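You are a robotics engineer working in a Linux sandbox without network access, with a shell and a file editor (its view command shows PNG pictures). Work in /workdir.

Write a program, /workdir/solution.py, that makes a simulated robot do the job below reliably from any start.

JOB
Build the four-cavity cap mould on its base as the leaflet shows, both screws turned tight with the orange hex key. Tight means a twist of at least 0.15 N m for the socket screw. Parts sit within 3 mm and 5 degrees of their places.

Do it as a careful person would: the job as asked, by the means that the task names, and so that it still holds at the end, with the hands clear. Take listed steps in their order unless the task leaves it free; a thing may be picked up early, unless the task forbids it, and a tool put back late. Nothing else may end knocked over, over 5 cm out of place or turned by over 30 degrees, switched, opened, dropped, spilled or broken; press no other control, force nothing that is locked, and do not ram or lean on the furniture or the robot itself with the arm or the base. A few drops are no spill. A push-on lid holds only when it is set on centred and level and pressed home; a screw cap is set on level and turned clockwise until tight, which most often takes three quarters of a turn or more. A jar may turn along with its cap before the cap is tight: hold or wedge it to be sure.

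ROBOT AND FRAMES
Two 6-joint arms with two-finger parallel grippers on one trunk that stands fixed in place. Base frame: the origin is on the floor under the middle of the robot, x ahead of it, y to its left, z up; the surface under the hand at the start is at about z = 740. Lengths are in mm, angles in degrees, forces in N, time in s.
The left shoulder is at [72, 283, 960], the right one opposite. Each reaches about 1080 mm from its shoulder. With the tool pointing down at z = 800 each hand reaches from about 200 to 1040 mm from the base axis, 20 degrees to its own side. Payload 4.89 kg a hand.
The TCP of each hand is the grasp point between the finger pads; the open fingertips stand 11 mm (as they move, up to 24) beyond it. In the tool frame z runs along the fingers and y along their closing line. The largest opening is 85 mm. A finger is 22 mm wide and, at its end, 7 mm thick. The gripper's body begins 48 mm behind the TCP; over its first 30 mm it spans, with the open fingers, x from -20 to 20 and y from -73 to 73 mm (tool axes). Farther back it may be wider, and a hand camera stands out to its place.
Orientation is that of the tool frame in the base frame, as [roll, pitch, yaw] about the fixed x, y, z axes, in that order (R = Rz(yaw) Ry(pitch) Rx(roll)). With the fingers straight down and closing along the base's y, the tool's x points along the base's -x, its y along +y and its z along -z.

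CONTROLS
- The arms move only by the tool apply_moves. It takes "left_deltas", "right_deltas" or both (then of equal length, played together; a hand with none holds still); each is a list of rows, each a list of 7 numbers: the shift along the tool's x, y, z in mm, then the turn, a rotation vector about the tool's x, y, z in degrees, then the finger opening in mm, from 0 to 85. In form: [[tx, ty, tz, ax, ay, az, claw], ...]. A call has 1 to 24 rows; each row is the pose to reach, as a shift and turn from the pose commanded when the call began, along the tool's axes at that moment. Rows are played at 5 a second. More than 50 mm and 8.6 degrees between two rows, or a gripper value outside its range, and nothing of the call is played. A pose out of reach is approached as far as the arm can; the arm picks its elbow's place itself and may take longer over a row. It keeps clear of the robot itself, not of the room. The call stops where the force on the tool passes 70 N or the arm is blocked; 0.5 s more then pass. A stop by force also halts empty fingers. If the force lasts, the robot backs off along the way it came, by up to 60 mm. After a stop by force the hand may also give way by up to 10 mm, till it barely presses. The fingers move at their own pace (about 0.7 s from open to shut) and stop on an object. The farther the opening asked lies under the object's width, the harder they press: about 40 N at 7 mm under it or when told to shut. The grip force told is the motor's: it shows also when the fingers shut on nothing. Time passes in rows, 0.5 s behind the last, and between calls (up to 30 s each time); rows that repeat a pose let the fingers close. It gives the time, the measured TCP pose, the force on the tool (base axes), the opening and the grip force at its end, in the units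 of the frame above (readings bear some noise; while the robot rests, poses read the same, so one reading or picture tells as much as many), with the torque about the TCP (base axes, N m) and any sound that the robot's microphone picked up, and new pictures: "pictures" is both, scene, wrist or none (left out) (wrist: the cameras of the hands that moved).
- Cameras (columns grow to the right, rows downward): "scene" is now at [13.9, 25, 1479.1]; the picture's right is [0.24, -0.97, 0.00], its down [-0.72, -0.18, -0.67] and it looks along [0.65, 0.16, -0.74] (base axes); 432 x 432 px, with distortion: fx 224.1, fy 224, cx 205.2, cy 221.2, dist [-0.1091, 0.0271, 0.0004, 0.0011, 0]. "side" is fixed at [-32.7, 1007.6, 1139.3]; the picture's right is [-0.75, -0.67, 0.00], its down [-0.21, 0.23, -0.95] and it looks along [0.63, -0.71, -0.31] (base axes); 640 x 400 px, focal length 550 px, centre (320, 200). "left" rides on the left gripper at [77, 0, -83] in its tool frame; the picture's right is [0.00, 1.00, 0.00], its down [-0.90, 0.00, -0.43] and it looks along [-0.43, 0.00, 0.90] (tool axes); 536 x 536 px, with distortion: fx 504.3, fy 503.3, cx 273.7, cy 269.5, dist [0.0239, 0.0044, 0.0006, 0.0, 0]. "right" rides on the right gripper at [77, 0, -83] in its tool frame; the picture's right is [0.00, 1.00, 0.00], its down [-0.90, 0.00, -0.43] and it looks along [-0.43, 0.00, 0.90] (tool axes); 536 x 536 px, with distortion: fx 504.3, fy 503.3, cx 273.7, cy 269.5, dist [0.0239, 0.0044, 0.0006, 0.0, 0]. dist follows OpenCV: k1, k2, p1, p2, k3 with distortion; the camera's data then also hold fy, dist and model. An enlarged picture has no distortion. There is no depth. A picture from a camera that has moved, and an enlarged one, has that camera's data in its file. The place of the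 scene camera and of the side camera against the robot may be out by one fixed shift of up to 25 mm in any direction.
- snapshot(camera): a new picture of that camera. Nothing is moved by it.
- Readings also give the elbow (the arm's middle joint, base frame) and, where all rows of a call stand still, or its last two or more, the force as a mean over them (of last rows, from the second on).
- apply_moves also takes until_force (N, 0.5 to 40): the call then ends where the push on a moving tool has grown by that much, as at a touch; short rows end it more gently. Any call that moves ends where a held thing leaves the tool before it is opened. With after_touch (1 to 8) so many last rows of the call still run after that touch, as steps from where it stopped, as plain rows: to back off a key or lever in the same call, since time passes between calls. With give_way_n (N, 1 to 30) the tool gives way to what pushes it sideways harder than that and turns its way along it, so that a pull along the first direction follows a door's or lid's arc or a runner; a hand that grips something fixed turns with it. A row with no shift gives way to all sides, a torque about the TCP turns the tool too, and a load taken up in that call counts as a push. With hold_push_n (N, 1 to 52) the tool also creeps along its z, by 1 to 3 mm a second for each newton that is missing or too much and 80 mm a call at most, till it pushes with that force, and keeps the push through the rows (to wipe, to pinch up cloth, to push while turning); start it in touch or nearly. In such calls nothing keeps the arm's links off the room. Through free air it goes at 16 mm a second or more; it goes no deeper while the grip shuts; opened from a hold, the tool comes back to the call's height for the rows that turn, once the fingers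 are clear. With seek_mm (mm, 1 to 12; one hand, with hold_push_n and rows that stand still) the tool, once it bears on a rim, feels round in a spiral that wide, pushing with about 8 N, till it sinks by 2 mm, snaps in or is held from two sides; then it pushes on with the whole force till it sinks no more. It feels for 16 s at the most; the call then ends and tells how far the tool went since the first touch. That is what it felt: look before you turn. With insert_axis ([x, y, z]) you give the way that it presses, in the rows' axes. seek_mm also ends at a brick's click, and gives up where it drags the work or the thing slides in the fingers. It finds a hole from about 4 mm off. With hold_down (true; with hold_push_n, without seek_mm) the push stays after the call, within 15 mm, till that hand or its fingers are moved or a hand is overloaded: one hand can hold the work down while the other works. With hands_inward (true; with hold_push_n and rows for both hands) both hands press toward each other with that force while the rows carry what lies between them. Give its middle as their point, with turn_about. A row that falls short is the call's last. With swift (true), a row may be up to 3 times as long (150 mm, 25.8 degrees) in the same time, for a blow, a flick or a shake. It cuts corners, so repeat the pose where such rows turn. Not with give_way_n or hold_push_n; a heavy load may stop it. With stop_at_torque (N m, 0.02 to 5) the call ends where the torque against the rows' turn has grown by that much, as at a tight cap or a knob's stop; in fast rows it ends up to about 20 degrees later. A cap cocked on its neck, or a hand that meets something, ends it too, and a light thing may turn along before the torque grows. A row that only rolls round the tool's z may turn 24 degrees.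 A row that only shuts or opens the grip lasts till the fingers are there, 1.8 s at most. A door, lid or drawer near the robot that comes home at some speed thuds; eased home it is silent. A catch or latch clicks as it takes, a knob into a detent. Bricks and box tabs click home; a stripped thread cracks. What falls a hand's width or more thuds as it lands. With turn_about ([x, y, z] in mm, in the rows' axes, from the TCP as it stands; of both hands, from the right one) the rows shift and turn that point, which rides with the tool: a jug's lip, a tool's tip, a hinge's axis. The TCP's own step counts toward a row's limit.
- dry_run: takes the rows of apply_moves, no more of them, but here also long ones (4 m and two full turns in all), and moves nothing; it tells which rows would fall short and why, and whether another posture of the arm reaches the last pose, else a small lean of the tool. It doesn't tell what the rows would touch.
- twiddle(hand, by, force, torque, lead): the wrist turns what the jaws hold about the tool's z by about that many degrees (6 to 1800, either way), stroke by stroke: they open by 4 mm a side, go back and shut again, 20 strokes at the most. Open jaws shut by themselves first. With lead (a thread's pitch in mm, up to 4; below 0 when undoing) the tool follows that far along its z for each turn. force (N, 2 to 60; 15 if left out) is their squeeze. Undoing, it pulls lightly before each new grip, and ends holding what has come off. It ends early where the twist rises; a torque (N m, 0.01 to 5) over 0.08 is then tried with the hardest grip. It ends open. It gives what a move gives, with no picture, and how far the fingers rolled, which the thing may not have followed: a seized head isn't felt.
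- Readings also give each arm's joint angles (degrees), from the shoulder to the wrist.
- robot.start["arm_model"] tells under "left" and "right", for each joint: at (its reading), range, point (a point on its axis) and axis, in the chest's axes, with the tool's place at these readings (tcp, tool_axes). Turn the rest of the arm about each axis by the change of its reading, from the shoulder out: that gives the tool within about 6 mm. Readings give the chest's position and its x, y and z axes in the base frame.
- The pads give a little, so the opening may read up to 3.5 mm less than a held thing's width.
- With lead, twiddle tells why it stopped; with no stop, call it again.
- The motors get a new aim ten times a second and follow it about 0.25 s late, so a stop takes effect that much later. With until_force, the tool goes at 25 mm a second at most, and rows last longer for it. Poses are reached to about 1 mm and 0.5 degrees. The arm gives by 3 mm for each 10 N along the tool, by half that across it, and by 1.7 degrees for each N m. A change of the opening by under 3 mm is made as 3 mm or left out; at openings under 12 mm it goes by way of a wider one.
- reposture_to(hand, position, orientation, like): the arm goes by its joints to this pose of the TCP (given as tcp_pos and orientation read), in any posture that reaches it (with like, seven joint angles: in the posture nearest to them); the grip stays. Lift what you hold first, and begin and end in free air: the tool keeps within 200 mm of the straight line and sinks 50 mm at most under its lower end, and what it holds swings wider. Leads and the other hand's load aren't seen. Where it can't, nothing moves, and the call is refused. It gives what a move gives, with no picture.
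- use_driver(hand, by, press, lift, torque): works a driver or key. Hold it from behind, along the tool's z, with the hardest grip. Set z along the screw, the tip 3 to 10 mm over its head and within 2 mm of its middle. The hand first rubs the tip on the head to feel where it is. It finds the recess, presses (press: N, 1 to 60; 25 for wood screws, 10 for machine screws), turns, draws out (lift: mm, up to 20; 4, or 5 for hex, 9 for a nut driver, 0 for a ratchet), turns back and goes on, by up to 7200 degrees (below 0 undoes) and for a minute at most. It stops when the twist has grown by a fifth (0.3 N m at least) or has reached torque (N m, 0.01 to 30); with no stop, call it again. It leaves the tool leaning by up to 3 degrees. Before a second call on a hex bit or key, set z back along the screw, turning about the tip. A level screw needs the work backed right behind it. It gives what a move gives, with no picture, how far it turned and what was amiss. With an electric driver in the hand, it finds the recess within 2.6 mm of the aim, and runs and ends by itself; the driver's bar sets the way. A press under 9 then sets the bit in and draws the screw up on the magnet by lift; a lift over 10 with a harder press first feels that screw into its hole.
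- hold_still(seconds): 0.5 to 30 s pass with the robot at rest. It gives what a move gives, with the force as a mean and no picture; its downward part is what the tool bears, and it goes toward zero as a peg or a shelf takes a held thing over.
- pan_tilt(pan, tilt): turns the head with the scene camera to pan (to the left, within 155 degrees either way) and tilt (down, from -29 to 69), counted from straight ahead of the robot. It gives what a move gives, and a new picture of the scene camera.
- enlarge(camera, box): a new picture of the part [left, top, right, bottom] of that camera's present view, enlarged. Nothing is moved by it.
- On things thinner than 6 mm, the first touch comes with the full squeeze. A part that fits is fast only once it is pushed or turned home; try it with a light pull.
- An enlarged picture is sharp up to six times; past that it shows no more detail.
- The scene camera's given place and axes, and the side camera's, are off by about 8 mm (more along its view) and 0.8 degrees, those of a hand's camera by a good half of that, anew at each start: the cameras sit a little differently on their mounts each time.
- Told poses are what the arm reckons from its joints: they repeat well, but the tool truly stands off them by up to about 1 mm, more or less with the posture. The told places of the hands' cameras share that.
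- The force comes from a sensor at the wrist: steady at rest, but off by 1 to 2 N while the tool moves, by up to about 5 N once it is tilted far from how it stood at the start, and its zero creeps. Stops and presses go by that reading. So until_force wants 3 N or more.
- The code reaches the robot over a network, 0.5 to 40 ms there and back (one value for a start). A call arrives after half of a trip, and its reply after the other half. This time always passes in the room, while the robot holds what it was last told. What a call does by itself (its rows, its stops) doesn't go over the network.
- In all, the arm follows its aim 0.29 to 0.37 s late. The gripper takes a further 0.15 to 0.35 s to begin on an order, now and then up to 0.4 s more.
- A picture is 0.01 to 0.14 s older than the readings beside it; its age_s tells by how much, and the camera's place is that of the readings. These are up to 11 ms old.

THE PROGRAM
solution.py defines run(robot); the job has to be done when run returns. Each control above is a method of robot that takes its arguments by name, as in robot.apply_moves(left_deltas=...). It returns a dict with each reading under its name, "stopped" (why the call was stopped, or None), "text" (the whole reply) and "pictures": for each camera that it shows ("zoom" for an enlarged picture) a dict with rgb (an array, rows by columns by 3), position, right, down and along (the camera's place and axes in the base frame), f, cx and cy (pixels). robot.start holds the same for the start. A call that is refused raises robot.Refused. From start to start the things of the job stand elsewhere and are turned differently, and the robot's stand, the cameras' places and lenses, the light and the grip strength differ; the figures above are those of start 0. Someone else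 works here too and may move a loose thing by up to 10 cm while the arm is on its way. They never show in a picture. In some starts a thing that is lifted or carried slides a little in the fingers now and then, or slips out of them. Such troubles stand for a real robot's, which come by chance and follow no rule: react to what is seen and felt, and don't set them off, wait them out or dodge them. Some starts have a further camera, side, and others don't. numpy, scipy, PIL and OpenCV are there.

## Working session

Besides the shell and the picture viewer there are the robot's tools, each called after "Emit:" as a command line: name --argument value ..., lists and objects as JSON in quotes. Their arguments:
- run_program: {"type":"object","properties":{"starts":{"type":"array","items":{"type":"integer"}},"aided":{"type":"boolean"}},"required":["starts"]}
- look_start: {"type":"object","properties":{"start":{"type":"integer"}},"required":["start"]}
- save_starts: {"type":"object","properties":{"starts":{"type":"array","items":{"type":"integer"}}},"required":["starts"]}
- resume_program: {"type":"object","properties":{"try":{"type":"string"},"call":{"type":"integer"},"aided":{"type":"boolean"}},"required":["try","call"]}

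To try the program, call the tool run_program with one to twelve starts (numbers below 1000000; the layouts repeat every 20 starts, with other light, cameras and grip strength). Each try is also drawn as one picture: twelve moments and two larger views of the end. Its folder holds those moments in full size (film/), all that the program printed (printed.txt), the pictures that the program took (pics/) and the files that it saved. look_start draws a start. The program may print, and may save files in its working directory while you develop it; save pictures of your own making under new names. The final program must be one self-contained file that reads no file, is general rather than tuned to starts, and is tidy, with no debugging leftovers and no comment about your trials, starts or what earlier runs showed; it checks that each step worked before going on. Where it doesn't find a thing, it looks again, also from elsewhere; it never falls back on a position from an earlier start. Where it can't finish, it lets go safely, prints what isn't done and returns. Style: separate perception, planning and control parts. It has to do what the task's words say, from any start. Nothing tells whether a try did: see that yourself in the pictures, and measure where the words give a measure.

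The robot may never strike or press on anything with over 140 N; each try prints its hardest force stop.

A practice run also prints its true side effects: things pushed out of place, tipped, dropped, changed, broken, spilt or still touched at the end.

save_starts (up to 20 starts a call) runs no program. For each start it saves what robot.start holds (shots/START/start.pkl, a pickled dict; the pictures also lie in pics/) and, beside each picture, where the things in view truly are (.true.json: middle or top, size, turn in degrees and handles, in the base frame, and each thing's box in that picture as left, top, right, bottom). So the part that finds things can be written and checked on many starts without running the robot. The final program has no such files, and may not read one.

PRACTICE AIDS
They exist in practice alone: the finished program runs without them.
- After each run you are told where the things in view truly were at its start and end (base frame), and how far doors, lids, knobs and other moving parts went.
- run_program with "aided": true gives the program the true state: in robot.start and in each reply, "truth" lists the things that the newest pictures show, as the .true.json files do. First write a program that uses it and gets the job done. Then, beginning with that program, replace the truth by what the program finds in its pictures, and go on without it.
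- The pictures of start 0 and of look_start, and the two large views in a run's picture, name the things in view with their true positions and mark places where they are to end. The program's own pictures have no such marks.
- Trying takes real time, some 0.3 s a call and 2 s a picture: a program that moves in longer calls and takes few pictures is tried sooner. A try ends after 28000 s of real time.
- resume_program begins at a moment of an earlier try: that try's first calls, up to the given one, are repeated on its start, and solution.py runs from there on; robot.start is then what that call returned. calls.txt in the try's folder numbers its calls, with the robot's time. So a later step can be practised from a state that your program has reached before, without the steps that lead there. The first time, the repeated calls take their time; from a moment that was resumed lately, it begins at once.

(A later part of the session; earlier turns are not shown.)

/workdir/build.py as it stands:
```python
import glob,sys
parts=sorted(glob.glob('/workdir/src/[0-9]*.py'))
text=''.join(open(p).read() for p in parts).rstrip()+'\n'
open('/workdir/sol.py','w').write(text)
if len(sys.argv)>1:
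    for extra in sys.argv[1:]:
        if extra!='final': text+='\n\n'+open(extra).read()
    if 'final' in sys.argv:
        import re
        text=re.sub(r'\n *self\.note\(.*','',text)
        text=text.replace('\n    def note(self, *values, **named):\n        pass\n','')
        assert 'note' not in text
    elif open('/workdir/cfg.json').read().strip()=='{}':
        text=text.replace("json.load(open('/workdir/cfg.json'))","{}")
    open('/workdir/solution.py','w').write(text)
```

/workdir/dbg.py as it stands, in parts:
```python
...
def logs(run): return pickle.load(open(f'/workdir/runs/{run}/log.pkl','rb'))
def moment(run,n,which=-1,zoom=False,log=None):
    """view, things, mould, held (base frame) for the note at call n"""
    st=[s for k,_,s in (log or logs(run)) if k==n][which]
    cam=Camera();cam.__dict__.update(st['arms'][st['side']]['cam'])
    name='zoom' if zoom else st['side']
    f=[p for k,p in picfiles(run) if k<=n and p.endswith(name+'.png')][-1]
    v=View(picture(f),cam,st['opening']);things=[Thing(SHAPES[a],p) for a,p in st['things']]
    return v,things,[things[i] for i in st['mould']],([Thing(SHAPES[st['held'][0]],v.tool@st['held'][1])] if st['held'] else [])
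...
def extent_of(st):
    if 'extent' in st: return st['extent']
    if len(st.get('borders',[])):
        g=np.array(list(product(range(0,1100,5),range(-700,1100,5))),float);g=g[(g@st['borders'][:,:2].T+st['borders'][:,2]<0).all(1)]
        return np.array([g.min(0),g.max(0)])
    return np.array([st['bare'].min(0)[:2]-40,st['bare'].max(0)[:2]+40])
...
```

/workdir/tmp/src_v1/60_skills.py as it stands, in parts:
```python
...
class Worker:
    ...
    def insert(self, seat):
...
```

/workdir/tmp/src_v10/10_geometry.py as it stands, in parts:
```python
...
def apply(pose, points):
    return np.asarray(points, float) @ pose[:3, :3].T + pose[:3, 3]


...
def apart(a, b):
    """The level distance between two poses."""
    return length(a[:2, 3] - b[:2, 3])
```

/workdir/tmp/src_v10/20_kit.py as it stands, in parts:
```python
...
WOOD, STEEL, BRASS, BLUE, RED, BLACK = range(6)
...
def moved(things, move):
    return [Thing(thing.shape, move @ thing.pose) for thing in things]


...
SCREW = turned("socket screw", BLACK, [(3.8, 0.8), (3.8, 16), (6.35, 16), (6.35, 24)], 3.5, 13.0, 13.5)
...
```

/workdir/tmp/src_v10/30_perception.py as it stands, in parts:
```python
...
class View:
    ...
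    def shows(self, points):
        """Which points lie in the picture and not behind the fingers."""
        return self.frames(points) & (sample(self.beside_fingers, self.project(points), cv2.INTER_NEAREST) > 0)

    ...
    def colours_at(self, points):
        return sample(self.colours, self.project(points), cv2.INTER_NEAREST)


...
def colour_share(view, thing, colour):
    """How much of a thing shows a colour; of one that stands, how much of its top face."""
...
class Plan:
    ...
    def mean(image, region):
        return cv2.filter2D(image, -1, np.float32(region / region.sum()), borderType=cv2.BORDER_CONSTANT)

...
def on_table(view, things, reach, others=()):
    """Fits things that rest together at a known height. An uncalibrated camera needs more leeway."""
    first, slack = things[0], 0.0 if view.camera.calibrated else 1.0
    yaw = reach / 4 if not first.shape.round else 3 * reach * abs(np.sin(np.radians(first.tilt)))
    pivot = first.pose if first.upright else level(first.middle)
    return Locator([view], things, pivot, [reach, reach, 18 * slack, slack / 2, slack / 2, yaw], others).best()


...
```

```bash
cd /workdir && cat src/20_kit.py | sed -n 95,282p; cat dbg.py | head -80
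```

```text
@dataclass(eq=False)
class Shape:
    """A kind of thing. Its origin is the middle of its foot and its length lies along x."""

    name: str
    colour: int
    solids: tuple
    holes: tuple = ()  # (x, radius) of each opening in the top face
    grip_width: float = 0.0
    grip_level: float = 0.0  # of the fingertips, above the foot
    countersink: float = 0.0  # how much wider the openings are in the bottom face

    def __post_init__(self):
        corners = np.vstack([solid.bounds for solid in self.solids])
        self.bounds = np.array([corners.min(0), corners.max(0)])
        self.radius, self.height = self.bounds[1, 1], self.bounds[1, 2]
        self.round = all(isinstance(solid, Turned) for solid in self.solids)
        self.reversible = self.round and np.ptp(self.solids[0].profile[:, 0]) < 1.5  # much alike either way up
        self.spins = range(0, 360, 15 if self.round else 180)  # the turns after which it is as before
        self.slender = self.height > 70  # so long that it would swing in the fingers if its foot were dragged
        self.waist = (self.grip_level + self.height) / 2 * UP  # the middle of what the fingers hold

    def distance(self, points):
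        return np.min([solid.distance(points) for solid in self.solids], axis=0)

    def edges(self, eye):
        rims = [circle(radius, self.height, x) if eye[2] > 0 else circle(radius + self.countersink, 0, x)
                for x, radius in self.holes]
        return np.vstack(rims + [edge for solid in self.solids for edge in solid.edges(eye)])

    def beyond_outline(self, flat):
        """How far points (x, y) lie outside the shape, seen from above."""
        if self.round:
            return length(flat) - self.radius
        return (np.abs(flat) - self.bounds[1, :2]).max(-1)

    def on_top_face(self, flat):
        inside = self.beyond_outline(flat) < -1.0
        for x, radius in self.holes:
            inside &= length(flat - [x, 0]) > radius
        return inside

    @cached_property
    def skin(self):
        """Points that outline the shape."""
        return self.edges(np.array([300, 0, 1000]))[:, 0]

    @cached_property
    def flesh(self):
        """Points that fill the shape."""
        points = np.array(list(product(*np.linspace(*self.bounds, 12).T)))
        return points[(self.distance(points) < -0.8) & self.on_top_face(points[:, :2])]

    def resting(self, rotation):
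        """The pose in which the shape, turned so, touches a floor, its middle over the origin."""
        pose = rotation @ shift(*-self.bounds.mean(0))
        return raised(pose, -apply(pose, self.skin)[:, 2].min())


@dataclass(eq=False)
class Thing:
    shape: Shape
    pose: np.ndarray

    @property
    def top(self):
        return apply(self.pose, [0, 0, self.shape.height])

    @property
    def middle(self):
        return apply(self.pose, self.shape.bounds.mean(0))

    @property
    def skin(self):
        return apply(self.pose, self.shape.skin)

    @property
    def tilt(self):
        return angle_between(self.pose[:3, 2], UP)

    @property
    def upright(self):
        return self.tilt < 30

    def overturned(self):
        return Thing(self.shape, self.pose @ shift(z=self.shape.height) @ turn(y=180))

    def distance(self, points, horizon):
        """The distance of points from the thing, worked out no farther than the horizon."""
        local = apply(inverse(self.pose), points)
        low, high = self.shape.bounds
        near = ((local > low - horizon) & (local < high + horizon)).all(-1)
        gaps = np.full(near.shape, float(horizon))
        if near.any():
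            gaps[near] = np.minimum(horizon, self.shape.distance(local[near]))
        return gaps


def moved(things, move):
    return [Thing(thing.shape, move @ thing.pose) for thing in things]


def move_things(things, move):
    for thing in things:
        thing.pose = move @ thing.pose


def ends_of(thing):
    return [thing.pose @ shift(x=x) for x in thing.shape.bounds[:, 0]]


def members(groups):
    return [thing for group in groups for thing in group]


def pairs(*holes):
    return tuple((side * x, radius) for x, radius in holes for side in (-1, 1))


def plate(name, colour, height, holes, grip_level=1.5):
    return Shape(name, colour, (Block((268, 56, height)),), holes, 56.0, grip_level)


def turned(name, colour, profile, bore, grip_width, grip_level):
    return Shape(name, colour, (Turned(*profile),), ((0, bore),) if bore else (), grip_width, grip_level, 0.9)


BASE = Shape("mould base", STEEL, (Block((300, 110, 25)),),
             pairs((21, 15.3), (63, 15.3), (92, 4.15), (117, 6.35)))
RETAINER = plate("core retainer plate", BLACK, 12, pairs((21, 12.85), (63, 12.85), (92, 4.15), (117, 6.35)))
STRIPPER = plate("stripper plate", BLUE, 12, pairs((21, 16.75), (63, 16.75), (92, 7.5), (117, 6.15)))
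CAVITY = plate("cavity plate", STEEL, 26, pairs((117, 9.75)) + ((0, 5.3),), grip_level=4.0)
PLATES = RETAINER, STRIPPER, CAVITY
CORE = turned("core", STEEL, [(15, 0.2), (15, 6), (12.2, 6), (12.2, 37), (11.75, 46.4), (10.2, 48)], 0, 24.6, 24)
SCREW = turned("socket screw", BLACK, [(3.8, 0.8), (3.8, 16), (6.35, 16), (6.35, 24)], 3.5, 13.0, 13.5)
PILLAR = turned("guide pillar", STEEL, [(4.8, 0), (6, 1.2), (6, 75.8), (4.8, 77)], 0, 12.0, 56)
RING = turned("stripper ring", BRASS, [(15.45, 0), (16.4, 1), (16.4, 11), (15.45, 12)], 12.75, 32.6, 1.5)
BUSH = turned("guide bush", BRASS, [(9.3, 0.3), (9.3, 22), (12.4, 22), (12.4, 31.2), (11.6, 32)], 6.35, 24.5, 19)
SPRUE = turned("sprue bush", STEEL, [(5, 0), (5, 12), (12, 12), (12, 24.8), (10.8, 26)], 2.0, 24.0, 14.5)
LOCATOR = turned("locating ring", RED, [(23.85, 0), (24.8, 1), (24.8, 11), (23.85, 12)], 12.3, 49.6, 1.5)
KEY_HEAD = 110 * UP  # the middle of the key's handle
KEY = Shape("hex key", BRASS, (HexRod(5.9, 0.7, 100), Block((72, 18, 20), shift(*KEY_HEAD), rounding=5)),
            grip_width=18.0, grip_level=92.5)
KEY_HANDLE = turned("handle of the key", BRASS, [(10, 0), (10, 72)], 0, 0, 0)
KEY_TIP = Shape("tip of the key", BLACK, (HexRod(5.9, 0.7, 10),))
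HOLDER = Shape("holder", STEEL, (Block((230, 50, 34)),), ((-95, 6.8), (-55, 6.8), (-18, 4.7), (18, 4.7), (97, 4.16)))
LEAFLET = Shape("leaflet", STEEL, (Block((419, 300, 2), turn(x=57.7) @ shift(y=150, z=-1)),))
PRINTED_RINGS = np.array([[-160, 27, 43], [-36, 37, 59], [128, 24, 38]])  # red, in the leaflet's lowest row
PARKED_ARM = Shape("upper arm of the resting side", STEEL, (Turned((75, -55), (75, 500)),))
ROBOT_SHELF = Thing(Shape("shelf that carries the arms", BLACK, (Block((326, 1100, 55)),)), shift(z=745))
WALL = Shape("wall behind the table", STEEL, (Block((1000, 4000, 4000), shift(x=500)),))

KEY_SLOT = level((97, 0, 5), 90)  # in the holder's frame
PLAY_IN_HOLDER = {PILLAR: [1, 1, 0, 4, 4, 0], KEY: [1, 1, 0, 7, 7, 8], SPRUE: [2, 2, 0, 0, 0, 0]}


def whole_kit():
    """All that stands on the table, in groups that stay together. The first of a group carries the rest."""
    holder = [Thing(HOLDER, np.eye(4)), Thing(PILLAR, shift(-95, 0, 5)), Thing(PILLAR, shift(-55, 0, 5)),
              Thing(SPRUE, shift(56, 0, 22)), Thing(KEY, KEY_SLOT)]
    singles = [LEAFLET, BASE, RETAINER, STRIPPER, CAVITY, LOCATOR] + 4 * [CORE, RING] + 2 * [BUSH, SCREW]
    return [holder] + [[Thing(shape, np.eye(4))] for shape in singles]


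@dataclass(frozen=True)
class Seat:
    """The place of one part in the mould."""

    shape: Shape
    x: float  # along the base, from its middle
    level: float  # of the part's foot, above the table
    lead: float  # how far above that level the part first meets the mould
    proud: float = 0.0  # how far above it the fingers run out of room and have to let go


CAVITY_XS, SCREW_XS, PILLAR_XS = (-63, -21, 21, 63), (-92, 92), (-117, 117)
BEFORE_TIGHTENING = ([Seat(CORE, x, 19, 6) for x in CAVITY_XS] + [Seat(RETAINER, 0, 25, 42)]
                     + [Seat(SCREW, x, 25, 12) for x in SCREW_XS])
AFTER_TIGHTENING = ([Seat(PILLAR, x, 5, 32) for x in PILLAR_XS] + [Seat(STRIPPER, 0, 37, 45)]
                    + [Seat(RING, x, 45, 22, 3) for x in CAVITY_XS] + [Seat(CAVITY, 0, 49, 33)]
                    + [Seat(BUSH, x, 53, 29, 3.5) for x in PILLAR_XS]
                    + [Seat(SPRUE, 0, 63, 12), Seat(LOCATOR, 0, 75, 14)])
SCREW_HEAD, SOCKET_DEPTH, SCREW_TRAVEL = 8.0, 5.3, 5.0
TIGHT_TORQUE = 0.15  # N m


import numpy as np,cv2,pickle,json,glob,time
from sol import *
np.set_printoptions(precision=2,suppress=True,linewidth=170)
def draw(view,things,others=(),held=False,scale=1,crop=None,col=(0,255,0),img=None,text=None):
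    im=cv2.resize(view.rgb[...,::-1],None,fx=scale,fy=scale,interpolation=cv2.INTER_CUBIC) if img is None else img
    if things:
        e=visible_edges(view,things,others,held)
        for p in (view.project(e[:,0])+.5)*scale: cv2.circle(im,(int(p[0]),int(p[1])),1 if scale>1 else 0,col,-1)
    if crop:
        c=((view.project(things[0].middle)+.5)*scale).astype(int);im=cv2.copyMakeBorder(im,*[crop]*4,0);c=np.clip(c,0,int(536*scale))
        im=im[c[1]+crop//2:c[1]+crop//2+crop,c[0]+crop//2:c[0]+crop//2+crop].copy()
    if text: cv2.putText(im,text,(3,14),0,.45,(0,255,255))
    return im
def sheet(ims,cols,out='/workdir/tmp/a.png'):
    ims=list(ims)
    while len(ims)%cols: ims.append(np.zeros_like(ims[0]))
    cv2.imwrite(out,np.vstack([np.hstack(ims[i:i+cols]) for i in range(0,len(ims),cols)]))
def truth(n):
    return json.load(open(glob.glob(f'/workdir/shots/{n%20}/pics/*scene.true.json')[0]))['things']
def survey(n):
    d=pickle.load(open(glob.glob(f'/workdir/runs/*_start{n}/survey.pkl')[-1],'rb'))
    cams={'left':Camera(),'right':Camera()};views=[View(p,cams[p['side']],85) for p in d]
    for c in cams.values(): c.learn_wood([v for v in views if v.camera is c])
    return views
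def picture(path):
    p=json.load(open(path.replace('.png','.json')));p['rgb']=cv2.imread(path)[...,::-1].copy();return p
def cam1():
    cam=Camera();cam.mount=motion([3.9,3.87,-8.92,.49,.34,-.14]);cam.calibrated=True
    cam.learn_wood([View(p,cam,85) for p in pickle.load(open('/workdir/runs/003_start1/views.pkl','rb'))]);return cam
SHAPES={s.name:s for s in list(globals().values()) if isinstance(s,Shape)}
def logs(run): return pickle.load(open(f'/workdir/runs/{run}/log.pkl','rb'))
def moment(run,n,which=-1,zoom=False,log=None):
    """view, things, mould, held (base frame) for the note at call n"""
    st=[s for k,_,s in (log or logs(run)) if k==n][which]
    cam=Camera();cam.__dict__.update(st['arms'][st['side']]['cam'])
    name='zoom' if zoom else st['side']
    f=[p for k,p in picfiles(run) if k<=n and p.endswith(name+'.png')][-1]
    v=View(picture(f),cam,st['opening']);things=[Thing(SHAPES[a],p) for a,p in st['things']]
    return v,things,[things[i] for i in st['mould']],([Thing(SHAPES[st['held'][0]],v.tool@st['held'][1])] if st['held'] else [])
def show(run,ns,cols=3,scale=1.2,zoom=False):
    ims=[]
    for n in ns:
        v,things,mould,held=moment(run,n,zoom=zoom)
        im=draw(v,things,held,scale=scale,text=f'{run} {n}')
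        if held: draw(v,held,held=True,scale=scale,img=im,col=(255,0,255))
        ims.append(im)
    if cols: sheet(ims,cols)
    return ims
def picfiles(run):
    import re
    ns=[int(re.match(r'\D*(\d+)',l).group(1)) for l in open(f'/workdir/runs/{run}/calls.txt') if 'snapshot' in l or 'enlarge' in l]
    fs=sorted([f for f in glob.glob(f'/workdir/runs/{run}/pics/*.png') if '/000_' not in f],key=lambda f:int(f.split('/')[-1].split('_')[0]))
    return list(zip(ns[-len(fs):],fs))
def extent_of(st):
    if 'extent' in st: return st['extent']
    if len(st.get('borders',[])):
        g=np.array(list(product(range(0,1100,5),range(-700,1100,5))),float);g=g[(g@st['borders'][:,:2].T+st['borders'][:,2]<0).all(1)]
        return np.array([g.min(0),g.max(0)])
    return np.array([st['bare'].min(0)[:2]-40,st['bare'].max(0)[:2]+40])
def bench_at(run,n=None,step=None):
    st=pickle.load(open(f'/workdir/runs/{run}/states.pkl','rb'))[step] if step is not None else [s for k,_,s in logs(run) if k<=n][-1]
    b=Bench();b.table,b.bare=st['table'],st['bare'];b.extent=extent_of(st)
    b.groups,b.lost=[[[Thing(SHAPES[n],p) for n,p in g] for g in st[k]] for k in ('groups','lost')]
    b.mould,b.holder=[next(g for g in b.groups+b.lost if g[0].shape is s) for s in (BASE,HOLDER)]
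    return b,st

def layout(n):
    st=pickle.load(open('/workdir/tmp/layouts.pkl','rb'))[n]
    b=Bench();b.bare=st['bare'];b.extent=extent_of(st);b.groups,b.lost=[[Thing(SHAPES[a],p) for a,p in g] for g in st['groups']],[]
    b.mould,b.holder=[next(g for g in b.groups if g[0].shape is s) for s in (BASE,HOLDER)]
    return b
def last_pics(run,n,k=4,scale=.6,zoom=False):
    fs=[p for j,p in picfiles(run) if j<=n and p.endswith('zoom.png')==zoom][-k:]
    ims=[cv2.resize(cv2.imread(f),(int(536*scale),)*2,interpolation=cv2.INTER_AREA) for f in fs]
    cv2.putText(ims[0],f'{run} {n}',(3,14),0,.45,(0,255,255));return ims
```

```bash
cd /workdir && sed -n 330,613p src/60_skills.py; cat src/70_job.py; ls; ls tries 2>/dev/null | tail -30
```

```text
    def sink(self, pose, guided):
        """Feels down while the held thing gets lower. Until its seat guides it, it is set straight if it slides."""
        shape = self.held.shape
        for force in (6, 8, 8, 8):
            gap = self.height_over(pose)
            self.feel(raised(self.arm.commanded, -max(gap, 0) - 3), force)
            self.note("touch", self.height_over(pose), self.arm.read("force"), (self.arm.pose - self.holding_at(pose))[:2, 3])
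            if abs(self.height_over(pose)) < HOME:
                break
            if not shape.slender and not 0 < self.height_over(pose) < guided and self.check_hold() > 2.0:
                if moved([self.held], self.arm.pose)[0].tilt > 6:
                    raise Mishap(f"the {shape.name} has turned in the fingers")
                self.glide(self.holding_at(pose, self.height_over(pose) + 2))
            elif not HOME < self.height_over(pose) < gap - 0.5:
                break

    def push_in(self, pose, lead, spare=0.0):
        """Lowers the held thing into its hole, or over its pins, to a pose or to so much below it.

        Tells whether it got there; a round thing may also be left standing safely in its hole.
        """
        shape = self.held.shape
        near, guided = (NEARLY_HOME, max(lead - 6, NEARLY_HOME)) if shape.round else (HOME, HOME)
        try:
            self.glide(self.holding_at(pose, max(self.height_over(pose), lead + 15)))
            for aim in aims_around(pose, 1.1) if shape.slender else [pose]:
                if self.height_over(pose) > lead - 6:
                    self.arm.settle(self.holding_at(aim, lead + 7))
                    if shape in PLATES:
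                        self.feel(raised(self.arm.commanded, -13), 4)
                        if self.check_hold() > 3.5:
                            raise Mishap(f"the {shape.name} caught at one end")
                    self.sink(aim, guided)
            for radius in (3, 4, 5):
                if self.height_over(pose) > near:
                    self.arm.seek(radius, 15)
                    self.check_grip()
                    self.note("seek", self.height_over(pose), (self.arm.pose - self.holding_at(pose))[:2, 3])
                    self.sink(pose, guided)
            if not -2.5 - spare - 3 * shape.slender < (gap := self.height_over(pose)) < guided:
                raise Mishap(f"the {shape.name} stopped {gap:.1f} mm from its level")
        except Mishap:
            self.glide(raised(self.arm.commanded, lead + 10))
            raise
        return gap < HOME

    def press_home(self, thing):
        """Presses on a round thing with a fingertip on each side of its bore. Tells whether it is home."""
        arm = self.arm
        arm.claw = sum(2 * radius + 2 for _, radius in thing.shape.holes)
        tool = pressing_pose(self.hand(), arm.commanded, thing.top, arm.claw)
        if not arm.glide(raised(tool, 30)):
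            return False
        self.feel(raised(tool, -7), 10)
        self.note("press", (arm.pose - tool)[2, 3])
        for effort in (partial(arm.seek, 1.5, 15), partial(arm.push, 30)):
            if (arm.pose - tool)[2, 3] > HOME:
                effort()
                self.note("press seek", (arm.pose - tool)[2, 3], arm.read("force"), (arm.pose - tool)[:2, 3], arm.reading["stopped"])
        gap = (arm.pose - tool)[2, 3]
        arm.glide(raised(tool, 45))
        arm.set_claw(thing.shape.grip_width + 16)
        return -5 < gap < HOME

    def set_aside(self, takers):
        """Sets the held part on a free spot of the table, where one of these postures can take it."""
        shape = self.held.shape
        pose, placing = self.bench.resting_place(self.arm.posture, self.held, self.arm.pose[:3, 3], takers)
        pose = pose @ turn(z=placing.spin)
        self.travel(self.holding_at(pose, 70))
        with suppress(Mishap):
            self.check_hold()
        self.glide(self.holding_at(pose, 55))
        self.feel(self.holding_at(pose, 12), 4, 4.0)
        if self.height_over(pose) > 15:
            self.bench.laid.append(pose[:2, 3])
            raise Mishap(f"something lies where the {shape.name} was to be set down")
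        self.feel(self.holding_at(pose, -4), 3, 1.0)
        thing = self.let_go(pose, placing.opening, [])
        if thing.tilt > 1:  # it may have rolled or tipped
            self.bench.laid.append(thing.middle[:2])
            self.find_again(thing, thing.middle)

    def find_again(self, thing, spot):
        self.bench.mislay(thing)
        self.examine([thing], spot)

    def shove(self, thing):
        """Pushes a thing that the fingers cannot get round into the open."""
        posture, start, end = next(self.bench.shoves(thing), 3 * [None])
        if not posture:
            raise Mishap(f"no hand can get at the {thing.shape.name}")
        self.note("shove", thing.shape.name, start[:3, 3], end[:3, 3])
        self.use(posture)
        self.arm.claw = 0.0
        self.travel(raised(start, 70), [start, end])
        self.feel(start, 4, 4.0)
        if self.arm.pose[2, 3] < start[2, 3] + 2.5:
            self.feel(end, 12)
        self.glide(raised(self.arm.commanded, 80))
        self.find_again(thing, thing.middle + (self.arm.pose - start)[:3, 3] * [1, 1, 0])

    def put_down(self, takers=POSTURES):
        held, slot = self.held, self.bench.key_slot
        if held and held.shape is KEY and held.tilt > 130 and self.placings(self.arm.posture, held, slot):
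            self.stand_key_in_holder()
        elif held:
            self.set_aside(takers)

    def nearest(self, shape):
        if not self.bench.loose(shape):
            raise Mishap(f"the {shape.name} was not found")
        base = self.bench.mould[0]  # what lies on it is in the way, and comes first
        return min(self.bench.loose(shape),
                   key=lambda thing: (not overlap(thing, base), apart(thing.pose, self.arm.pose)))

    def fetch(self, holds, able):
        """Takes a loose thing by one of the holds and able postures, first moving it or standing it up if need be."""
        shape = holds[0].shape
        self.put_down()
        for _ in range(5 if able else 0):
            thing = self.nearest(shape)
            if self.pick(thing, able, holds if thing.upright else righting_holds(thing)):
                if thing.upright:
                    return
            elif not self.pick(thing, POSTURES, righting_holds(thing) + makeshift_holds(thing)):
                self.shove(thing)
            self.put_down(able)
        raise Mishap(f"the {shape.name} could not be taken upright")

    def fetch_for(self, shape, pose):
        """Takes a loose thing so that it can be brought to a pose; by a leaning hand where no other reaches there."""
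        holds = usual_holds(shape)
        for hold in holds:
            if able := self.able_postures(hold, pose):
                return self.fetch(holds if hold is holds[0] else [hold], able)
        self.bench.refused.clear()
        raise Mishap(f"no hand reaches the place of the {shape.name}")

    # ---- fitting parts ----

    def install(self, seat):
        bench, shape = self.bench, seat.shape
        if bench.seated.get(seat) in bench.mould:
            return
        if not self.held or self.held.shape is not shape:
            self.fetch_for(shape, raised(bench.seat_pose(seat), seat.proud))
        placing = self.best_placing(raised(bench.seat_pose(seat), seat.proud))
        above = placing.tool(raised(bench.seat_pose(seat), seat.lead + 35))
        if shape.round:
            self.travel(lookout(self.hand(), above, bench.things), [raised(above, -seat.lead - 35)])
            self.check_mould(self.arm.look())
        else:
            self.check_pins(above)
            self.travel(above, [raised(above, -seat.lead - 35)])
        self.check_hold()
        pose = bench.seat_pose(seat) @ turn(z=placing.spin)
        home = self.push_in(raised(pose, seat.proud), seat.lead - seat.proud, seat.proud)
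        thing = bench.seated[seat] = self.let_go(pose, placing.opening, bench.mould)
        if (seat.proud or not home) and not self.press_home(thing):
            bench.mislay(thing)
            raise Mishap(f"the {shape.name} does not go home")
        self.check_seated(thing)

    # ---- the key ----

    def sight_key(self):
        """Measures in which direction the key's tip shows. Tells how far off it was thought to be."""
        held, before = self.held, self.held.pose
        for _ in range(2):
            view = self.arm.look_closer((self.arm.pose @ held.pose)[:3, 3], 25)
            tip = Thing(KEY_TIP, view.tool @ held.pose)
            pivot = view.tool @ shift(*held.pose[:3, 3])
            near, far = [Locator([view], [tip], pivot, [*reach, 0, 0, 0, 0], held=True).best()
                         for reach in ((3, 3), (15, 5))]
            fit = far if far.support > near.support + 0.08 else near
            self.note("tip", near, far, pivot=pivot)
            if fit.support >= PLAIN:
                held.pose = inverse(view.tool) @ fit.move @ tip.pose
                return apart(held.pose, before)
            self.check_hold()
        raise Mishap("the key's tip was not made out")

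    def gauge_key(self, spot):
        """Finds how far off the sighted tip is, by touching a spot with it, and then how the key leans."""
        held = self.held
        self.glide(self.holding_at(spot, 25))
        self.feel(self.holding_at(spot, -10), 4)
        ray = (held.pose - CAMERA @ self.arm.camera.mount)[:3, 3]
        self.note("gauge", self.height_over(spot))
        held.pose = shift(*ray * self.height_over(spot) / (spot[:3, :3] @ held.pose[:3, :3].T @ -ray)[2]) @ held.pose
        self.glide(raised(self.arm.pose, SIGHTING_HEIGHT))
        view = self.arm.look()
        pivot = view.tool @ shift(*held.pose[:3, 3])
        fit = Locator([view], moved([held], view.tool), pivot, [0, 0, 0, 1, 10, 1], held=True).best()
        self.note("hold", fit, pivot=pivot)
        held.pose = inverse(view.tool) @ fit.move @ view.tool @ held.pose
        self.note("key", step_of(turn(y=180) @ held.pose))

    def sighting_pose(self, spot):
        return self.holding_at(key_before(spot, self.held.pose, SIGHTING_HEIGHT))

    def stroke(self, head, sweep):
        """Sets the key on a screw and turns it clockwise, pressing. Tells whether the twist stopped it."""
        self.glide(self.holding_at(head, SCREW_TRAVEL + 4))
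        self.feel(self.holding_at(head, -SOCKET_DEPTH - 2), 4)
        self.note("key touch", self.height_over(head))
        for _ in range(2):
            self.arm.twist(head[:3, 3], -sweep / 2, hold_push_n=8, stop_at_torque=2 * TIGHT_TORQUE)
            self.check_grip()
            if self.arm.reading["stopped"]:
                return "torque" in self.arm.reading["stopped"]
        return False

    def bring_key(self, screw):
        """Brings the key over a screw, with the arm that has room for the longest stroke. Gives that stroke."""
        bench, holds = self.bench, usual_holds(KEY)
        sweeps = {posture: stroke.sweep for posture in self.able_postures(holds[0], bench.key_slot)
                  if (stroke := bench.stroke(posture, screw, holds[0]))}
        able = [posture for posture, sweep in sweeps.items() if sweep == max(sweeps.values())]
        if not self.held or self.held.width != KEY.grip_width or self.arm.posture not in able:
            self.fetch(holds, able)
        self.travel(raised(self.sighting_pose(self.best_stroke(screw).ledge), 30))
        self.check_mould(self.arm.look())
        return self.best_stroke(screw)

    def best_stroke(self, screw):
        stroke = self.bench.stroke(self.arm.posture, screw, self.held)
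        if not stroke:
            raise Mishap("the hand has no room to turn the key")
        return stroke

    def tighten(self, number):
        screw = [thing for thing in self.bench.mould if thing.shape is SCREW][number]
        stroke = self.bring_key(screw)
        arm, head, ledge = self.arm, stroke.head, stroke.ledge
        aims = [head] + aims_around(head, 0.9)
        in_doubt = True
        for _ in range(8 + 1800 // stroke.sweep):
            arm.follow(arm.posture.sweep(arm.commanded, self.sighting_pose(ledge)))
            self.check_grip()
            if self.sight_key() > 1.2 or in_doubt:
                self.gauge_key(ledge)
            if length((self.held.pose - usual_holds(KEY)[0].pose)[:3, 3]) > 11:
                self.put_down()
                raise Mishap("the key has slid in the fingers")
            resisted = self.stroke(aims[0], stroke.sweep)
            short = self.height_over(head) + SOCKET_DEPTH
            self.note("stroke", short, resisted, arm.read("force"), arm.read("wrist_torque"))
            if not resisted:
                self.glide(head @ turn(z=2) @ inverse(head) @ arm.pose)  # frees the key's flats
            self.glide(raised(arm.pose, 28 - short))
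            if resisted and abs(short) < HOME:
                screw.pose = raised(head, -SCREW.height)
                return
            missed = short > SCREW_TRAVEL
            in_doubt = missed or resisted or short < -HOME
            aims = aims[1:] + aims[:1] if missed else aims
        raise Mishap("the screw does not come tight")

    def put_key_back(self):
        self.put_down()
        key, slot = self.nearest(KEY), self.bench.key_slot
        if not key.upright or apart(key.pose, slot) > 6:
            self.fetch_for(KEY, slot)
            self.stand_key_in_holder()

    def stand_key_in_holder(self):
        bench, holder = self.bench, self.bench.holder[0]
        placing = self.best_placing(bench.key_slot)
        middle = level(HOLDER.height * UP, 90 + placing.spin)
        self.travel(raised(self.sighting_pose(holder.pose @ middle), 20))
        self.refit(self.arm.look(), bench.holder, 6.0)
        with suppress(Mishap):
            self.sight_key()
        self.gauge_key(holder.pose @ middle)
        pose = bench.key_slot @ turn(z=placing.spin)
        self.push_in(pose, 29)
        self.let_go(pose, placing.opening, bench.holder)

    def note(self, *values, **named):
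        pass


# ======================================================================================
# The job
# ======================================================================================

ATTEMPTS = 10


def persist(worker, step):
    """Repeats a step until it has worked. At every other attempt a held thing is taken afresh."""
    worker.bench.refused.clear()
    for attempt in range(ATTEMPTS):
        try:
            if attempt and (attempt % 2 == 0 or worker.bench.mould in worker.bench.lost):
                worker.put_down()
            if attempt and not worker.held:
                worker.look_over(worker.arm.pose[:3, 3])
            for seat in worker.bench.vacated():
                worker.install(seat)
            return step()
        except Mishap as mishap:
            if attempt == ATTEMPTS - 1:
                raise
            print(f"{mishap}; trying again")


def steps_of(worker):
    def fitting(seats):
        return [(f"fit the {seat.shape.name}", partial(worker.install, seat)) for seat in seats]

    return ([("find the parts", worker.take_stock)] + fitting(BEFORE_TIGHTENING)
            + [("tighten a screw", partial(worker.tighten, number)) for number in range(2)]
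            + [("put the key back", worker.put_key_back)] + fitting(AFTER_TIGHTENING))


def run(robot):
    worker = Worker(robot)
    steps = steps_of(worker)
    try:
        while steps:
            persist(worker, steps[0][1])
            del steps[0]
    except (Mishap, robot.Refused) as mishap:
        print(f"Stopped: {mishap}. Not done: " + ", ".join(name for name, _ in steps))
    else:
        print("The mould is built.")
    with suppress(Mishap, robot.Refused):
        worker.put_down()
        worker.park()
__pycache__
build.py
cfg.json
dbg.py
dev.py
ed.py
ends.py
holds.py
lg.sh
lib0.py
lint.py
marg.py
miss.py
mont.py
pics
runs
shots
sol.py
solution.py
src
start0
sumry.sh
tmp
vis0.py
```

```bash
cd /workdir && cat > tmp/t1.py <<'E'
import sys; sys.path.insert(0,'/workdir')
from dbg import *
import os
# screw shares: top face and whole body, in all refits of the screw in run 047
rows=[]
for run in sorted(os.listdir('runs')):
    if not run.startswith(('047','044','046')) or not os.path.exists(f'runs/{run}/log.pkl'): continue
    lg=logs(run)
    for n,vals,st in lg:
        if vals and vals[0]=='refit' and vals[1]=='socket screw':
            try:
                v,things,mould,held=moment(run,n,log=lg)
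            except Exception as e:
                continue
            sc=min([t for t in things if t.shape is SCREW],key=lambda t:apart(t.pose,v.tool))
            fit=on_table(v,[sc],10,[t for t in things if t is not sc])
            f=moved([sc],fit.move)[0]
            if not f.upright: continue
            pts=apply(f.pose,SCREW.flesh);pts=pts[v.shows(pts)]
            rows.append((run,n,round(fit.support,2),round(colour_share(v,f,BLACK),2),round(np.mean(v.colours_at(pts)==BLACK),2)))
    st=lg[-1][2]
    print(run,extent_of(st).ravel(), np.ptp(extent_of(st),axis=0))
for r in sorted(rows,key=lambda r:r[3])[:14]: print(r)
print(len(rows), min(r[4] for r in rows if r[2]>.45))
E
python3 build.py && timeout 500 python3 tmp/t1.py
```

```text
Traceback (most recent call last):
  File "/workdir/tmp/t1.py", line 10, in <module>
    if vals and vals[0]=='refit' and vals[1]=='socket screw':
                                     ~~~~^^^
IndexError: tuple index out of range
```

```bash
cd /workdir && cat dev.py | head -70; grep -n "refit" runs/047_start155/printed.txt | head -5
```

```text
# ---------------- development tail ----------------
import pickle, time, os, json
np.set_printoptions(precision=2, suppress=True, linewidth=200)
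CFG = json.load(open('/workdir/cfg.json'))
SEATS = BEFORE_TIGHTENING + AFTER_TIGHTENING
SHAPES = {s.name: s for s in list(globals().values()) if isinstance(s, Shape)}


DROPS = {'plan': {}}
T0 = time.time()


class Counted:
    def __init__(self, robot):
        self._r, self.n = robot, 0
    def sabotage(self, a, k):
        w = DROPS.get('worker')
        if len(k) == 1 and w and w.held and DROPS.get('step') in DROPS['plan']:
            (key, rows), = k.items()
            left = DROPS['plan'][DROPS['step']]
            if len(rows) >= 3 and (left < len(rows) - 1 or DROPS.get('calls', 0) >= 1):
                at = min(left, len(rows) - 2)
                del DROPS['plan'][DROPS['step']]
                DROPS['calls'] = 0
                rows = [list(r) for r in (rows + rows[-1:] * 3)[:at + 3]]
                for row in rows[at:]:
                    row[6] = min(85.0, w.arm.opening + 14)
                a(**{key: rows})
                self.n += 1
                r = dict(a(**{key: [[0.0] * 7]}))
                r['stopped'] = 'the held thing left the tool'
                print('DROP', DROPS['step'], w.held.shape.name, 'call', self.n, 'at', r[key.split('_')[0] + '_tcp_pos'])
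                return r
            if len(rows) >= 3:
                DROPS['plan'][DROPS['step']] = max(0, left - len(rows) + 1)
                DROPS['calls'] = DROPS.get('calls', 0) + 1
        return a(**k)
    def __getattr__(self, name):
        a = getattr(self._r, name)
        if name in ('start', 'Refused'):
            return a
        def call(**k):
            self.n += 1
            r = self.sabotage(a, k) if name == 'apply_moves' else a(**k)
            if r.get('stopped') and 'force on the tool changed' not in r['stopped'] and 'sank' not in r['stopped'] or 'out of reach' in r['text'] or 'fall short' in r['text'] or 'sound' in r['text']:
                print('   !', self.n, ' | '.join(l for l in r['text'].split('\n') if not l.startswith(('left_', 'right_', 'chest', 'head', 'time', 'left joints', 'right joints')))[:260])
            return r
        return call


def _note(self, *values, pivot=None):
    out = []
    for v in values:
        if isinstance(v, Fit):
            p = self.arm.pose if pivot is None else pivot
            out.append('%.2f/%d %s' % (v.support, v.count, step_of(inverse(p) @ v.move @ p).round(2) + 0))
        else:
            out.append('%.2f' % v if isinstance(v, float) else str(v)[:60])
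    print('  ', self.robot.n, *out)
    if values[0] in ('hold', 'refit', 'trim', 'tip', 'examine', 'closer', 'grasp'):
        LOG.append((self.robot.n, values[:1], _state(self)))
Worker.note = _note
LOG = []


def _state(w):
    b = w.bench
    return dict(table=b.table, things=[(t.shape.name, t.pose) for t in b.things], mould=[b.things.index(t) for t in b.mould if t in b.things], bare=b.bare, extent=b.extent,
                groups=[[(t.shape.name, t.pose) for t in g] for g in b.groups], lost=[[(t.shape.name, t.pose) for t in g] for g in b.lost],
                seated=[(SEATS.index(s), b.mould.index(t)) for s, t in b.seated.items() if t in b.mould], side=w.arm.side, held=w.held and (w.held.shape.name, w.held.pose, w.held.width), n=w.robot.n, opening=w.arm.opening,
```

```bash
cd /workdir && cat > tmp/t1.py <<'E'
import sys,re; sys.path.insert(0,'/workdir')
from dbg import *
import os
rows=[]
for run in sorted(os.listdir('runs')):
    if not run.startswith(('047','044','046','043')) or not os.path.exists(f'runs/{run}/log.pkl'): continue
    lg=logs(run)
    ns=[int(l.split()[0]) for l in open(f'runs/{run}/printed.txt') if 'refit socket screw' in l]
    for n in ns:
            try:
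                v,things,mould,held=moment(run,n,log=lg)
            except Exception as e:
                continue
            sc=min([t for t in things if t.shape is SCREW],key=lambda t:apart(t.pose,v.tool))
            fit=on_table(v,[sc],10,[t for t in things if t is not sc])
            f=moved([sc],fit.move)[0]
            if not f.upright: continue
            pts=apply(f.pose,SCREW.flesh);pts=pts[v.shows(pts)]
            rows.append((run,n,round(fit.support,2),round(float(colour_share(v,f,BLACK)),2),round(float(np.mean(v.colours_at(pts)==BLACK)),2)))
    st=lg[-1][2]
    print(run,extent_of(st).ravel(), np.ptp(extent_of(st),axis=0))
for r in sorted(rows,key=lambda r:r[3])[:14]: print(r)
print(len(rows), min(r[4] for r in rows if r[2]>.45))
E
timeout 500 python3 tmp/t1.py
```

```text
043_start121 [ 185.43 -443.95  865.43  846.05] [ 680. 1290.]
044_start121 [ 185.43 -443.95  865.43  846.05] [ 680. 1290.]Traceback (most recent call last):
  File "/workdir/tmp/t1.py", line 20, in <module>
    st=lg[-1][2]
       ~~^^^^
IndexError: list index out of range
```

```bash
cd /workdir && sed -i 's/    lg=logs(run)$/    lg=logs(run)\n    if not lg: continue/' tmp/t1.py && timeout 500 python3 tmp/t1.py
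```

```text
043_start121 [ 185.43 -443.95  865.43  846.05] [ 680. 1290.]
044_start121 [ 185.43 -443.95  865.43  846.05] [ 680. 1290.]
047_start141 [ 177.82 -445.38  867.82  839.62] [ 690. 1285.]
047_start144 [ 184.75 -535.31  874.75  739.69] [ 690. 1275.]
047_start150 [ 185.41 -443.65  870.41  846.35] [ 685. 1290.]
047_start152 [ 185.64 -541.41  870.64  738.59] [ 685. 1280.]
047_start153 [ 328.42 -447.83 1008.42  852.17] [ 680. 1300.]
047_start155 [ 188.81 -492.88  863.81  792.12] [ 675. 1285.]
047_start156 [ 286.02 -450.86  926.02  844.14] [ 640. 1295.]
047_start157 [ 284.42 -396.14  959.42  878.86] [ 675. 1275.]
047_start162 [ 184.14 -492.85  864.14  797.15] [ 680. 1290.]
047_start178 [ 183.5 -393.4  863.5  876.6] [ 680. 1270.]Traceback (most recent call last):
  File "/workdir/tmp/t1.py", line 24, in <module>
    print(len(rows), min(r[4] for r in rows if r[2]>.45))
                     ~~~^^^^^^^^^^^^^^^^^^^^^^^^^^^^^^^^
ValueError: min() iterable argument is empty
```

```bash
cd /workdir && ls runs/047_start155 | head -20; grep -rn "socket screw" runs/047_start155/*.txt | head; cat lg.sh
```

```text
calls.txt
film
film.png
log.pkl
log.txt
pics
printed.txt
solution.py
states.pkl
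runs/047_start155/log.txt:57:#6 fit the socket screw call 189 t 319.3 left
runs/047_start155/log.txt:59:   195 refit socket screw 0.84/93 [-0.21  0.23  0.    0.    0.    0.  ]
runs/047_start155/log.txt:60:   197 refit socket screw 0.05/65 [-4.77 12.22 -0.05  0.    0.    0.  ]
runs/047_start155/log.txt:61:the socket screw is not where it was; trying again
runs/047_start155/log.txt:62:   222 examine socket screw 0.58 [587.3  109.25 748.34] [591.82 116.27 745.58] 79.97
runs/047_start155/log.txt:64:#6 fit the socket screw call 234 t 394.0 left
runs/047_start155/log.txt:66:   241 refit socket screw 0.73/97 [-0.1  -1.63  0.07 -0.1   0.   -0.16]
runs/047_start155/log.txt:67:   243 refit socket screw 0.70/87 [-0.12  0.11  0.07 -0.15  0.   -0.25]
runs/047_start155/log.txt:68:   249 hold socket screw 0.70/75 [ 0.01 -0.17 -0.06  0.06 -0.46  0.  ] 0.71/75 [ 0.09 -0.14 -0.17  0.15 -1.3   0.  ]
runs/047_start155/log.txt:70:   261 refit socket screw 0.82/93 [1.12 0.27 0.   0.   0.   0.  ]
#!/bin/bash
# compact log: lg.sh run [from-regex] [lines]
sed -n "/${2:-.}/,\$p" /workdir/runs/$1/log.txt | sed -E 's/ +/ /g; s/\[ /[/g; s/( -?0\.)+ ?\]/]/g; s/ \]/]/g; s/(core retainer|stripper|cavity) plate/\1/; s/(socket|guide|mould) //' | cut -c1-${4:-150} | head -${3:-60}
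```

```bash
cd /workdir && sed -i "s/printed.txt/log.txt/; s/^    print(run,extent_of.*$//" tmp/t1.py && timeout 550 python3 tmp/t1.py
```

```text
('047_start155', 197, 0.05, 0.0, 0.0)
('047_start155', 327, 0.87, 0.01, 0.6)
('047_start155', 287, 0.89, 0.1, 0.7)
('047_start155', 369, 0.88, 0.35, 0.89)
('047_start155', 285, 0.88, 0.54, 0.81)
('047_start157', 230, 0.8, 0.86, 0.91)
('047_start155', 432, 0.83, 0.87, 0.92)
('047_start155', 434, 0.8, 0.88, 0.96)
('047_start141', 193, 0.81, 0.89, 0.87)
('047_start141', 213, 0.82, 0.9, 0.94)
('047_start152', 206, 0.79, 0.9, 0.98)
('047_start155', 367, 0.86, 0.9, 0.95)
('047_start141', 195, 0.83, 0.91, 0.9)
('047_start144', 406, 0.83, 0.91, 0.95)
52 0.6
```

```bash
cd /workdir && cat tmp/fake.py; cat tmp/fake1.py; cat tmp/fake.out | tail -30
```

```text
"""kinematics-only rehearsal of the whole job on shifted layouts"""
import sys,io,contextlib,traceback; sys.path.insert(0,'/workdir'); sys.path.insert(0,'/workdir/tmp')
from dbg import *
import sol
from meet import links
from lay3 import shifted,nm
from multiprocessing import Pool
cv2.setNumThreads(1)
RAD=dict(base=70,sh=65,upper=62,elbow=60,fore=45,w1=50,w2=50,tool=48,cam=30)
class FR:
    class Refused(Exception): pass
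class FakeArm(Arm):
    def __init__(s,robot,side):
        s.side,s.robot=side,robot;s.flipped=False;s.claw=85;s.table=740;s.reading={'stopped':None};s.camera=Camera()
        s.commanded=Posture(side).around(520,62,1070);s.rows_=0;s.width=None
    pose=property(lambda s:s.commanded)
    posture=property(lambda s:Posture(s.side,s.flipped))
    opening=property(lambda s:s.claw if s.claw else (s.w.held.width if s.w.held else s.width or 0))
    def read(s,n): return s.posture.joints(s.pose) if 'joint' in n else np.zeros(3)
    def why(s,t):
        if s.posture.slack(t)<-1: return 'joint'
        o=[a for a in s.w.arms.values() if a is not s][0]
        A,B=links(s.posture,t),links(o.posture,o.pose)
        for ka in ('fore','w1','w2','tool','cam'):
            P=np.linspace(*A[ka],8)
            for kb in ('base','sh','upper','elbow'):
                if distance_to_segment(P,*B[kb]).min()<RAD[ka]+RAD[kb]+3: return f'other {ka} {kb}'
                if ka!='fore' and kb!='elbow' and distance_to_segment(P,*A[kb]).min()<RAD[ka]+RAD[kb]+3: return f'own {ka} {kb}'
    def can_follow(s,path):
        for t in path[::-2]:
            if y:=s.why(t): print('  dry',nm(s.posture),y,t[:3,3].round());return False
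        return True
    def play(s,poses,**o):
        s.reading={'stopped':None};s.rows_+=len(poses)+3
        assert len(poses)<=24
        for t in poses[::-4]:
            if y:=s.why(t): print('  SHORT',nm(s.posture),y,t[:3,3].round());return False
        s.commanded=poses[-1];return True
    def flip_wrist(s): s.flipped=not s.flipped
    def look(s,*a): return None
    look_closer=look
sol.Arm=FakeArm
class W(Worker):
    def confirm(s,t): pass
    check_mould=check_seated=look_over=confirm
    def take_stock(s): pass
    def refit(s,*a): pass
    def trim(s,*a): return True
    def check_hold(s): return 0
    sight_key=check_hold
    def find_again(s,t,spot): t.pose=shift(*(spot-t.middle))@t.pose;print('  again',t.shape.name)
    def approach(s,*a):
        g=Worker.approach(s,*a)
        if g: s.arm.width=g.hold.width
        return g
    def gauge_key(s,spot): s.glide(s.holding_at(spot));s.glide(s.holding_at(spot,40))
    def sink(s,pose,g): s.glide(s.holding_at(pose))
    def stroke(s,head,sweep):
        if sweep<300: print('  sweep',sweep,nm(s.arm.posture))
        s.glide(s.holding_at(head,-SOCKET_DEPTH))
        for _ in range(2): s.arm.twist(head[:3,3],-sweep/2)
        return True
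    def press_home(s,t):
        Worker.press_home(s,t);return True
    def set_aside(s,takers): print('  aside',s.held.shape.name);Worker.set_aside(s,takers)
def one(a):
    f=io.StringIO();t0=time.time()
    with contextlib.redirect_stdout(f):
        w=W(FR);w.bench=shifted(*a)
        if min(t.skin[:,0].min() for t in w.bench.things)<172: return f'{a} skip'
        import signal
        def late(*_): raise TimeoutError
        signal.signal(signal.SIGALRM,late);signal.alarm(240)
        for arm in w.arms.values(): arm.w=w
        try:
            for i,(n,st) in enumerate(steps_of(w)): persist(w,st)
            w.park();r='ok'
        except Mishap as e: r=f'FAIL {i} {e}'
        except TimeoutError: r=f'TIMEOUT {i}'
        except Exception: r='CRASH '+traceback.format_exc()[-600:]
    signal.alarm(0)
    L=f.getvalue().replace('; trying again','').split('\n');out=[]
    for l in L:
        if l and l not in out: out.append(l)
    return f"{a} {r} {time.time()-t0:.0f}s tries {sum(not l.startswith(' ') for l in L if l)}: "+';'.join(out)[:330]
if __name__=='__main__':
    cases=eval(sys.argv[1])
    with Pool(2) as p:
        for r in p.imap_unordered(one,cases): print(r,flush=True)
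import sys; sys.path.insert(0,'/workdir/tmp')
from fake import *
a=eval(sys.argv[1])
W.note=lambda s,*v,**k: print('   ',*[round(x,1) if isinstance(x,float) else x for x in v],flush=True) if v[0] in('grasp','shove') else None
w=W(FR);w.bench=shifted(*a)
for arm in w.arms.values(): arm.w=w
print([(t.shape.name[-6:],*t.middle[:2].round().astype(int).tolist()) for t in w.bench.things])
for i,(n,st) in enumerate(steps_of(w)):
    t0=time.time();print(i,n,flush=True);persist(w,st)
(14, 288, -345) ok 62s tries 0: 
(4, 288, -492) ok 47s tries 0: 
(3, 338, -443) ok 35s tries 0: 
(9, 288, -443) ok 39s tries 0: 
(16, 185, -345) ok 57s tries 0: 
(15, 288, -393) ok 50s tries 0: 
(7, 338, -393) ok 48s tries 0: 
(6, 185, -393) ok 63s tries 0: 
(8, 338, -393) ok 32s tries 0: 
(13, 338, -393) ok 38s tries 0: 
(8, 288, -492) ok 40s tries 0: 
(8, 235, -443) ok 49s tries 0: 
(12, 185, -443) ok 49s tries 0: 
(7, 185, -443) ok 55s tries 0: 
(6, 288, -393) ok 42s tries 0: 
(14, 235, -443) ok 43s tries 0: 
(6, 288, -492) ok 32s tries 0: 
(11, 288, -443) ok 47s tries 0: 
(1, 185, -492) ok 38s tries 0: 
(12, 185, -393) ok 68s tries 0: 
(0, 288, -542) ok 65s tries 0: 
(10, 288, -542) ok 67s tries 0: 
(14, 288, -443) ok 66s tries 0: 
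(18, 235, -393) ok 66s tries 0: 
(1, 288, -542) ok 57s tries 0: 
(9, 235, -542) ok 62s tries 0:   aside core retainer plate
(15, 338, -443) ok 54s tries 0: 
(8, 185, -345) ok 38s tries 0: 
(3, 185, -443) ok 63s tries 0: 
(11, 185, -393) ok 41s tries 0: 
```

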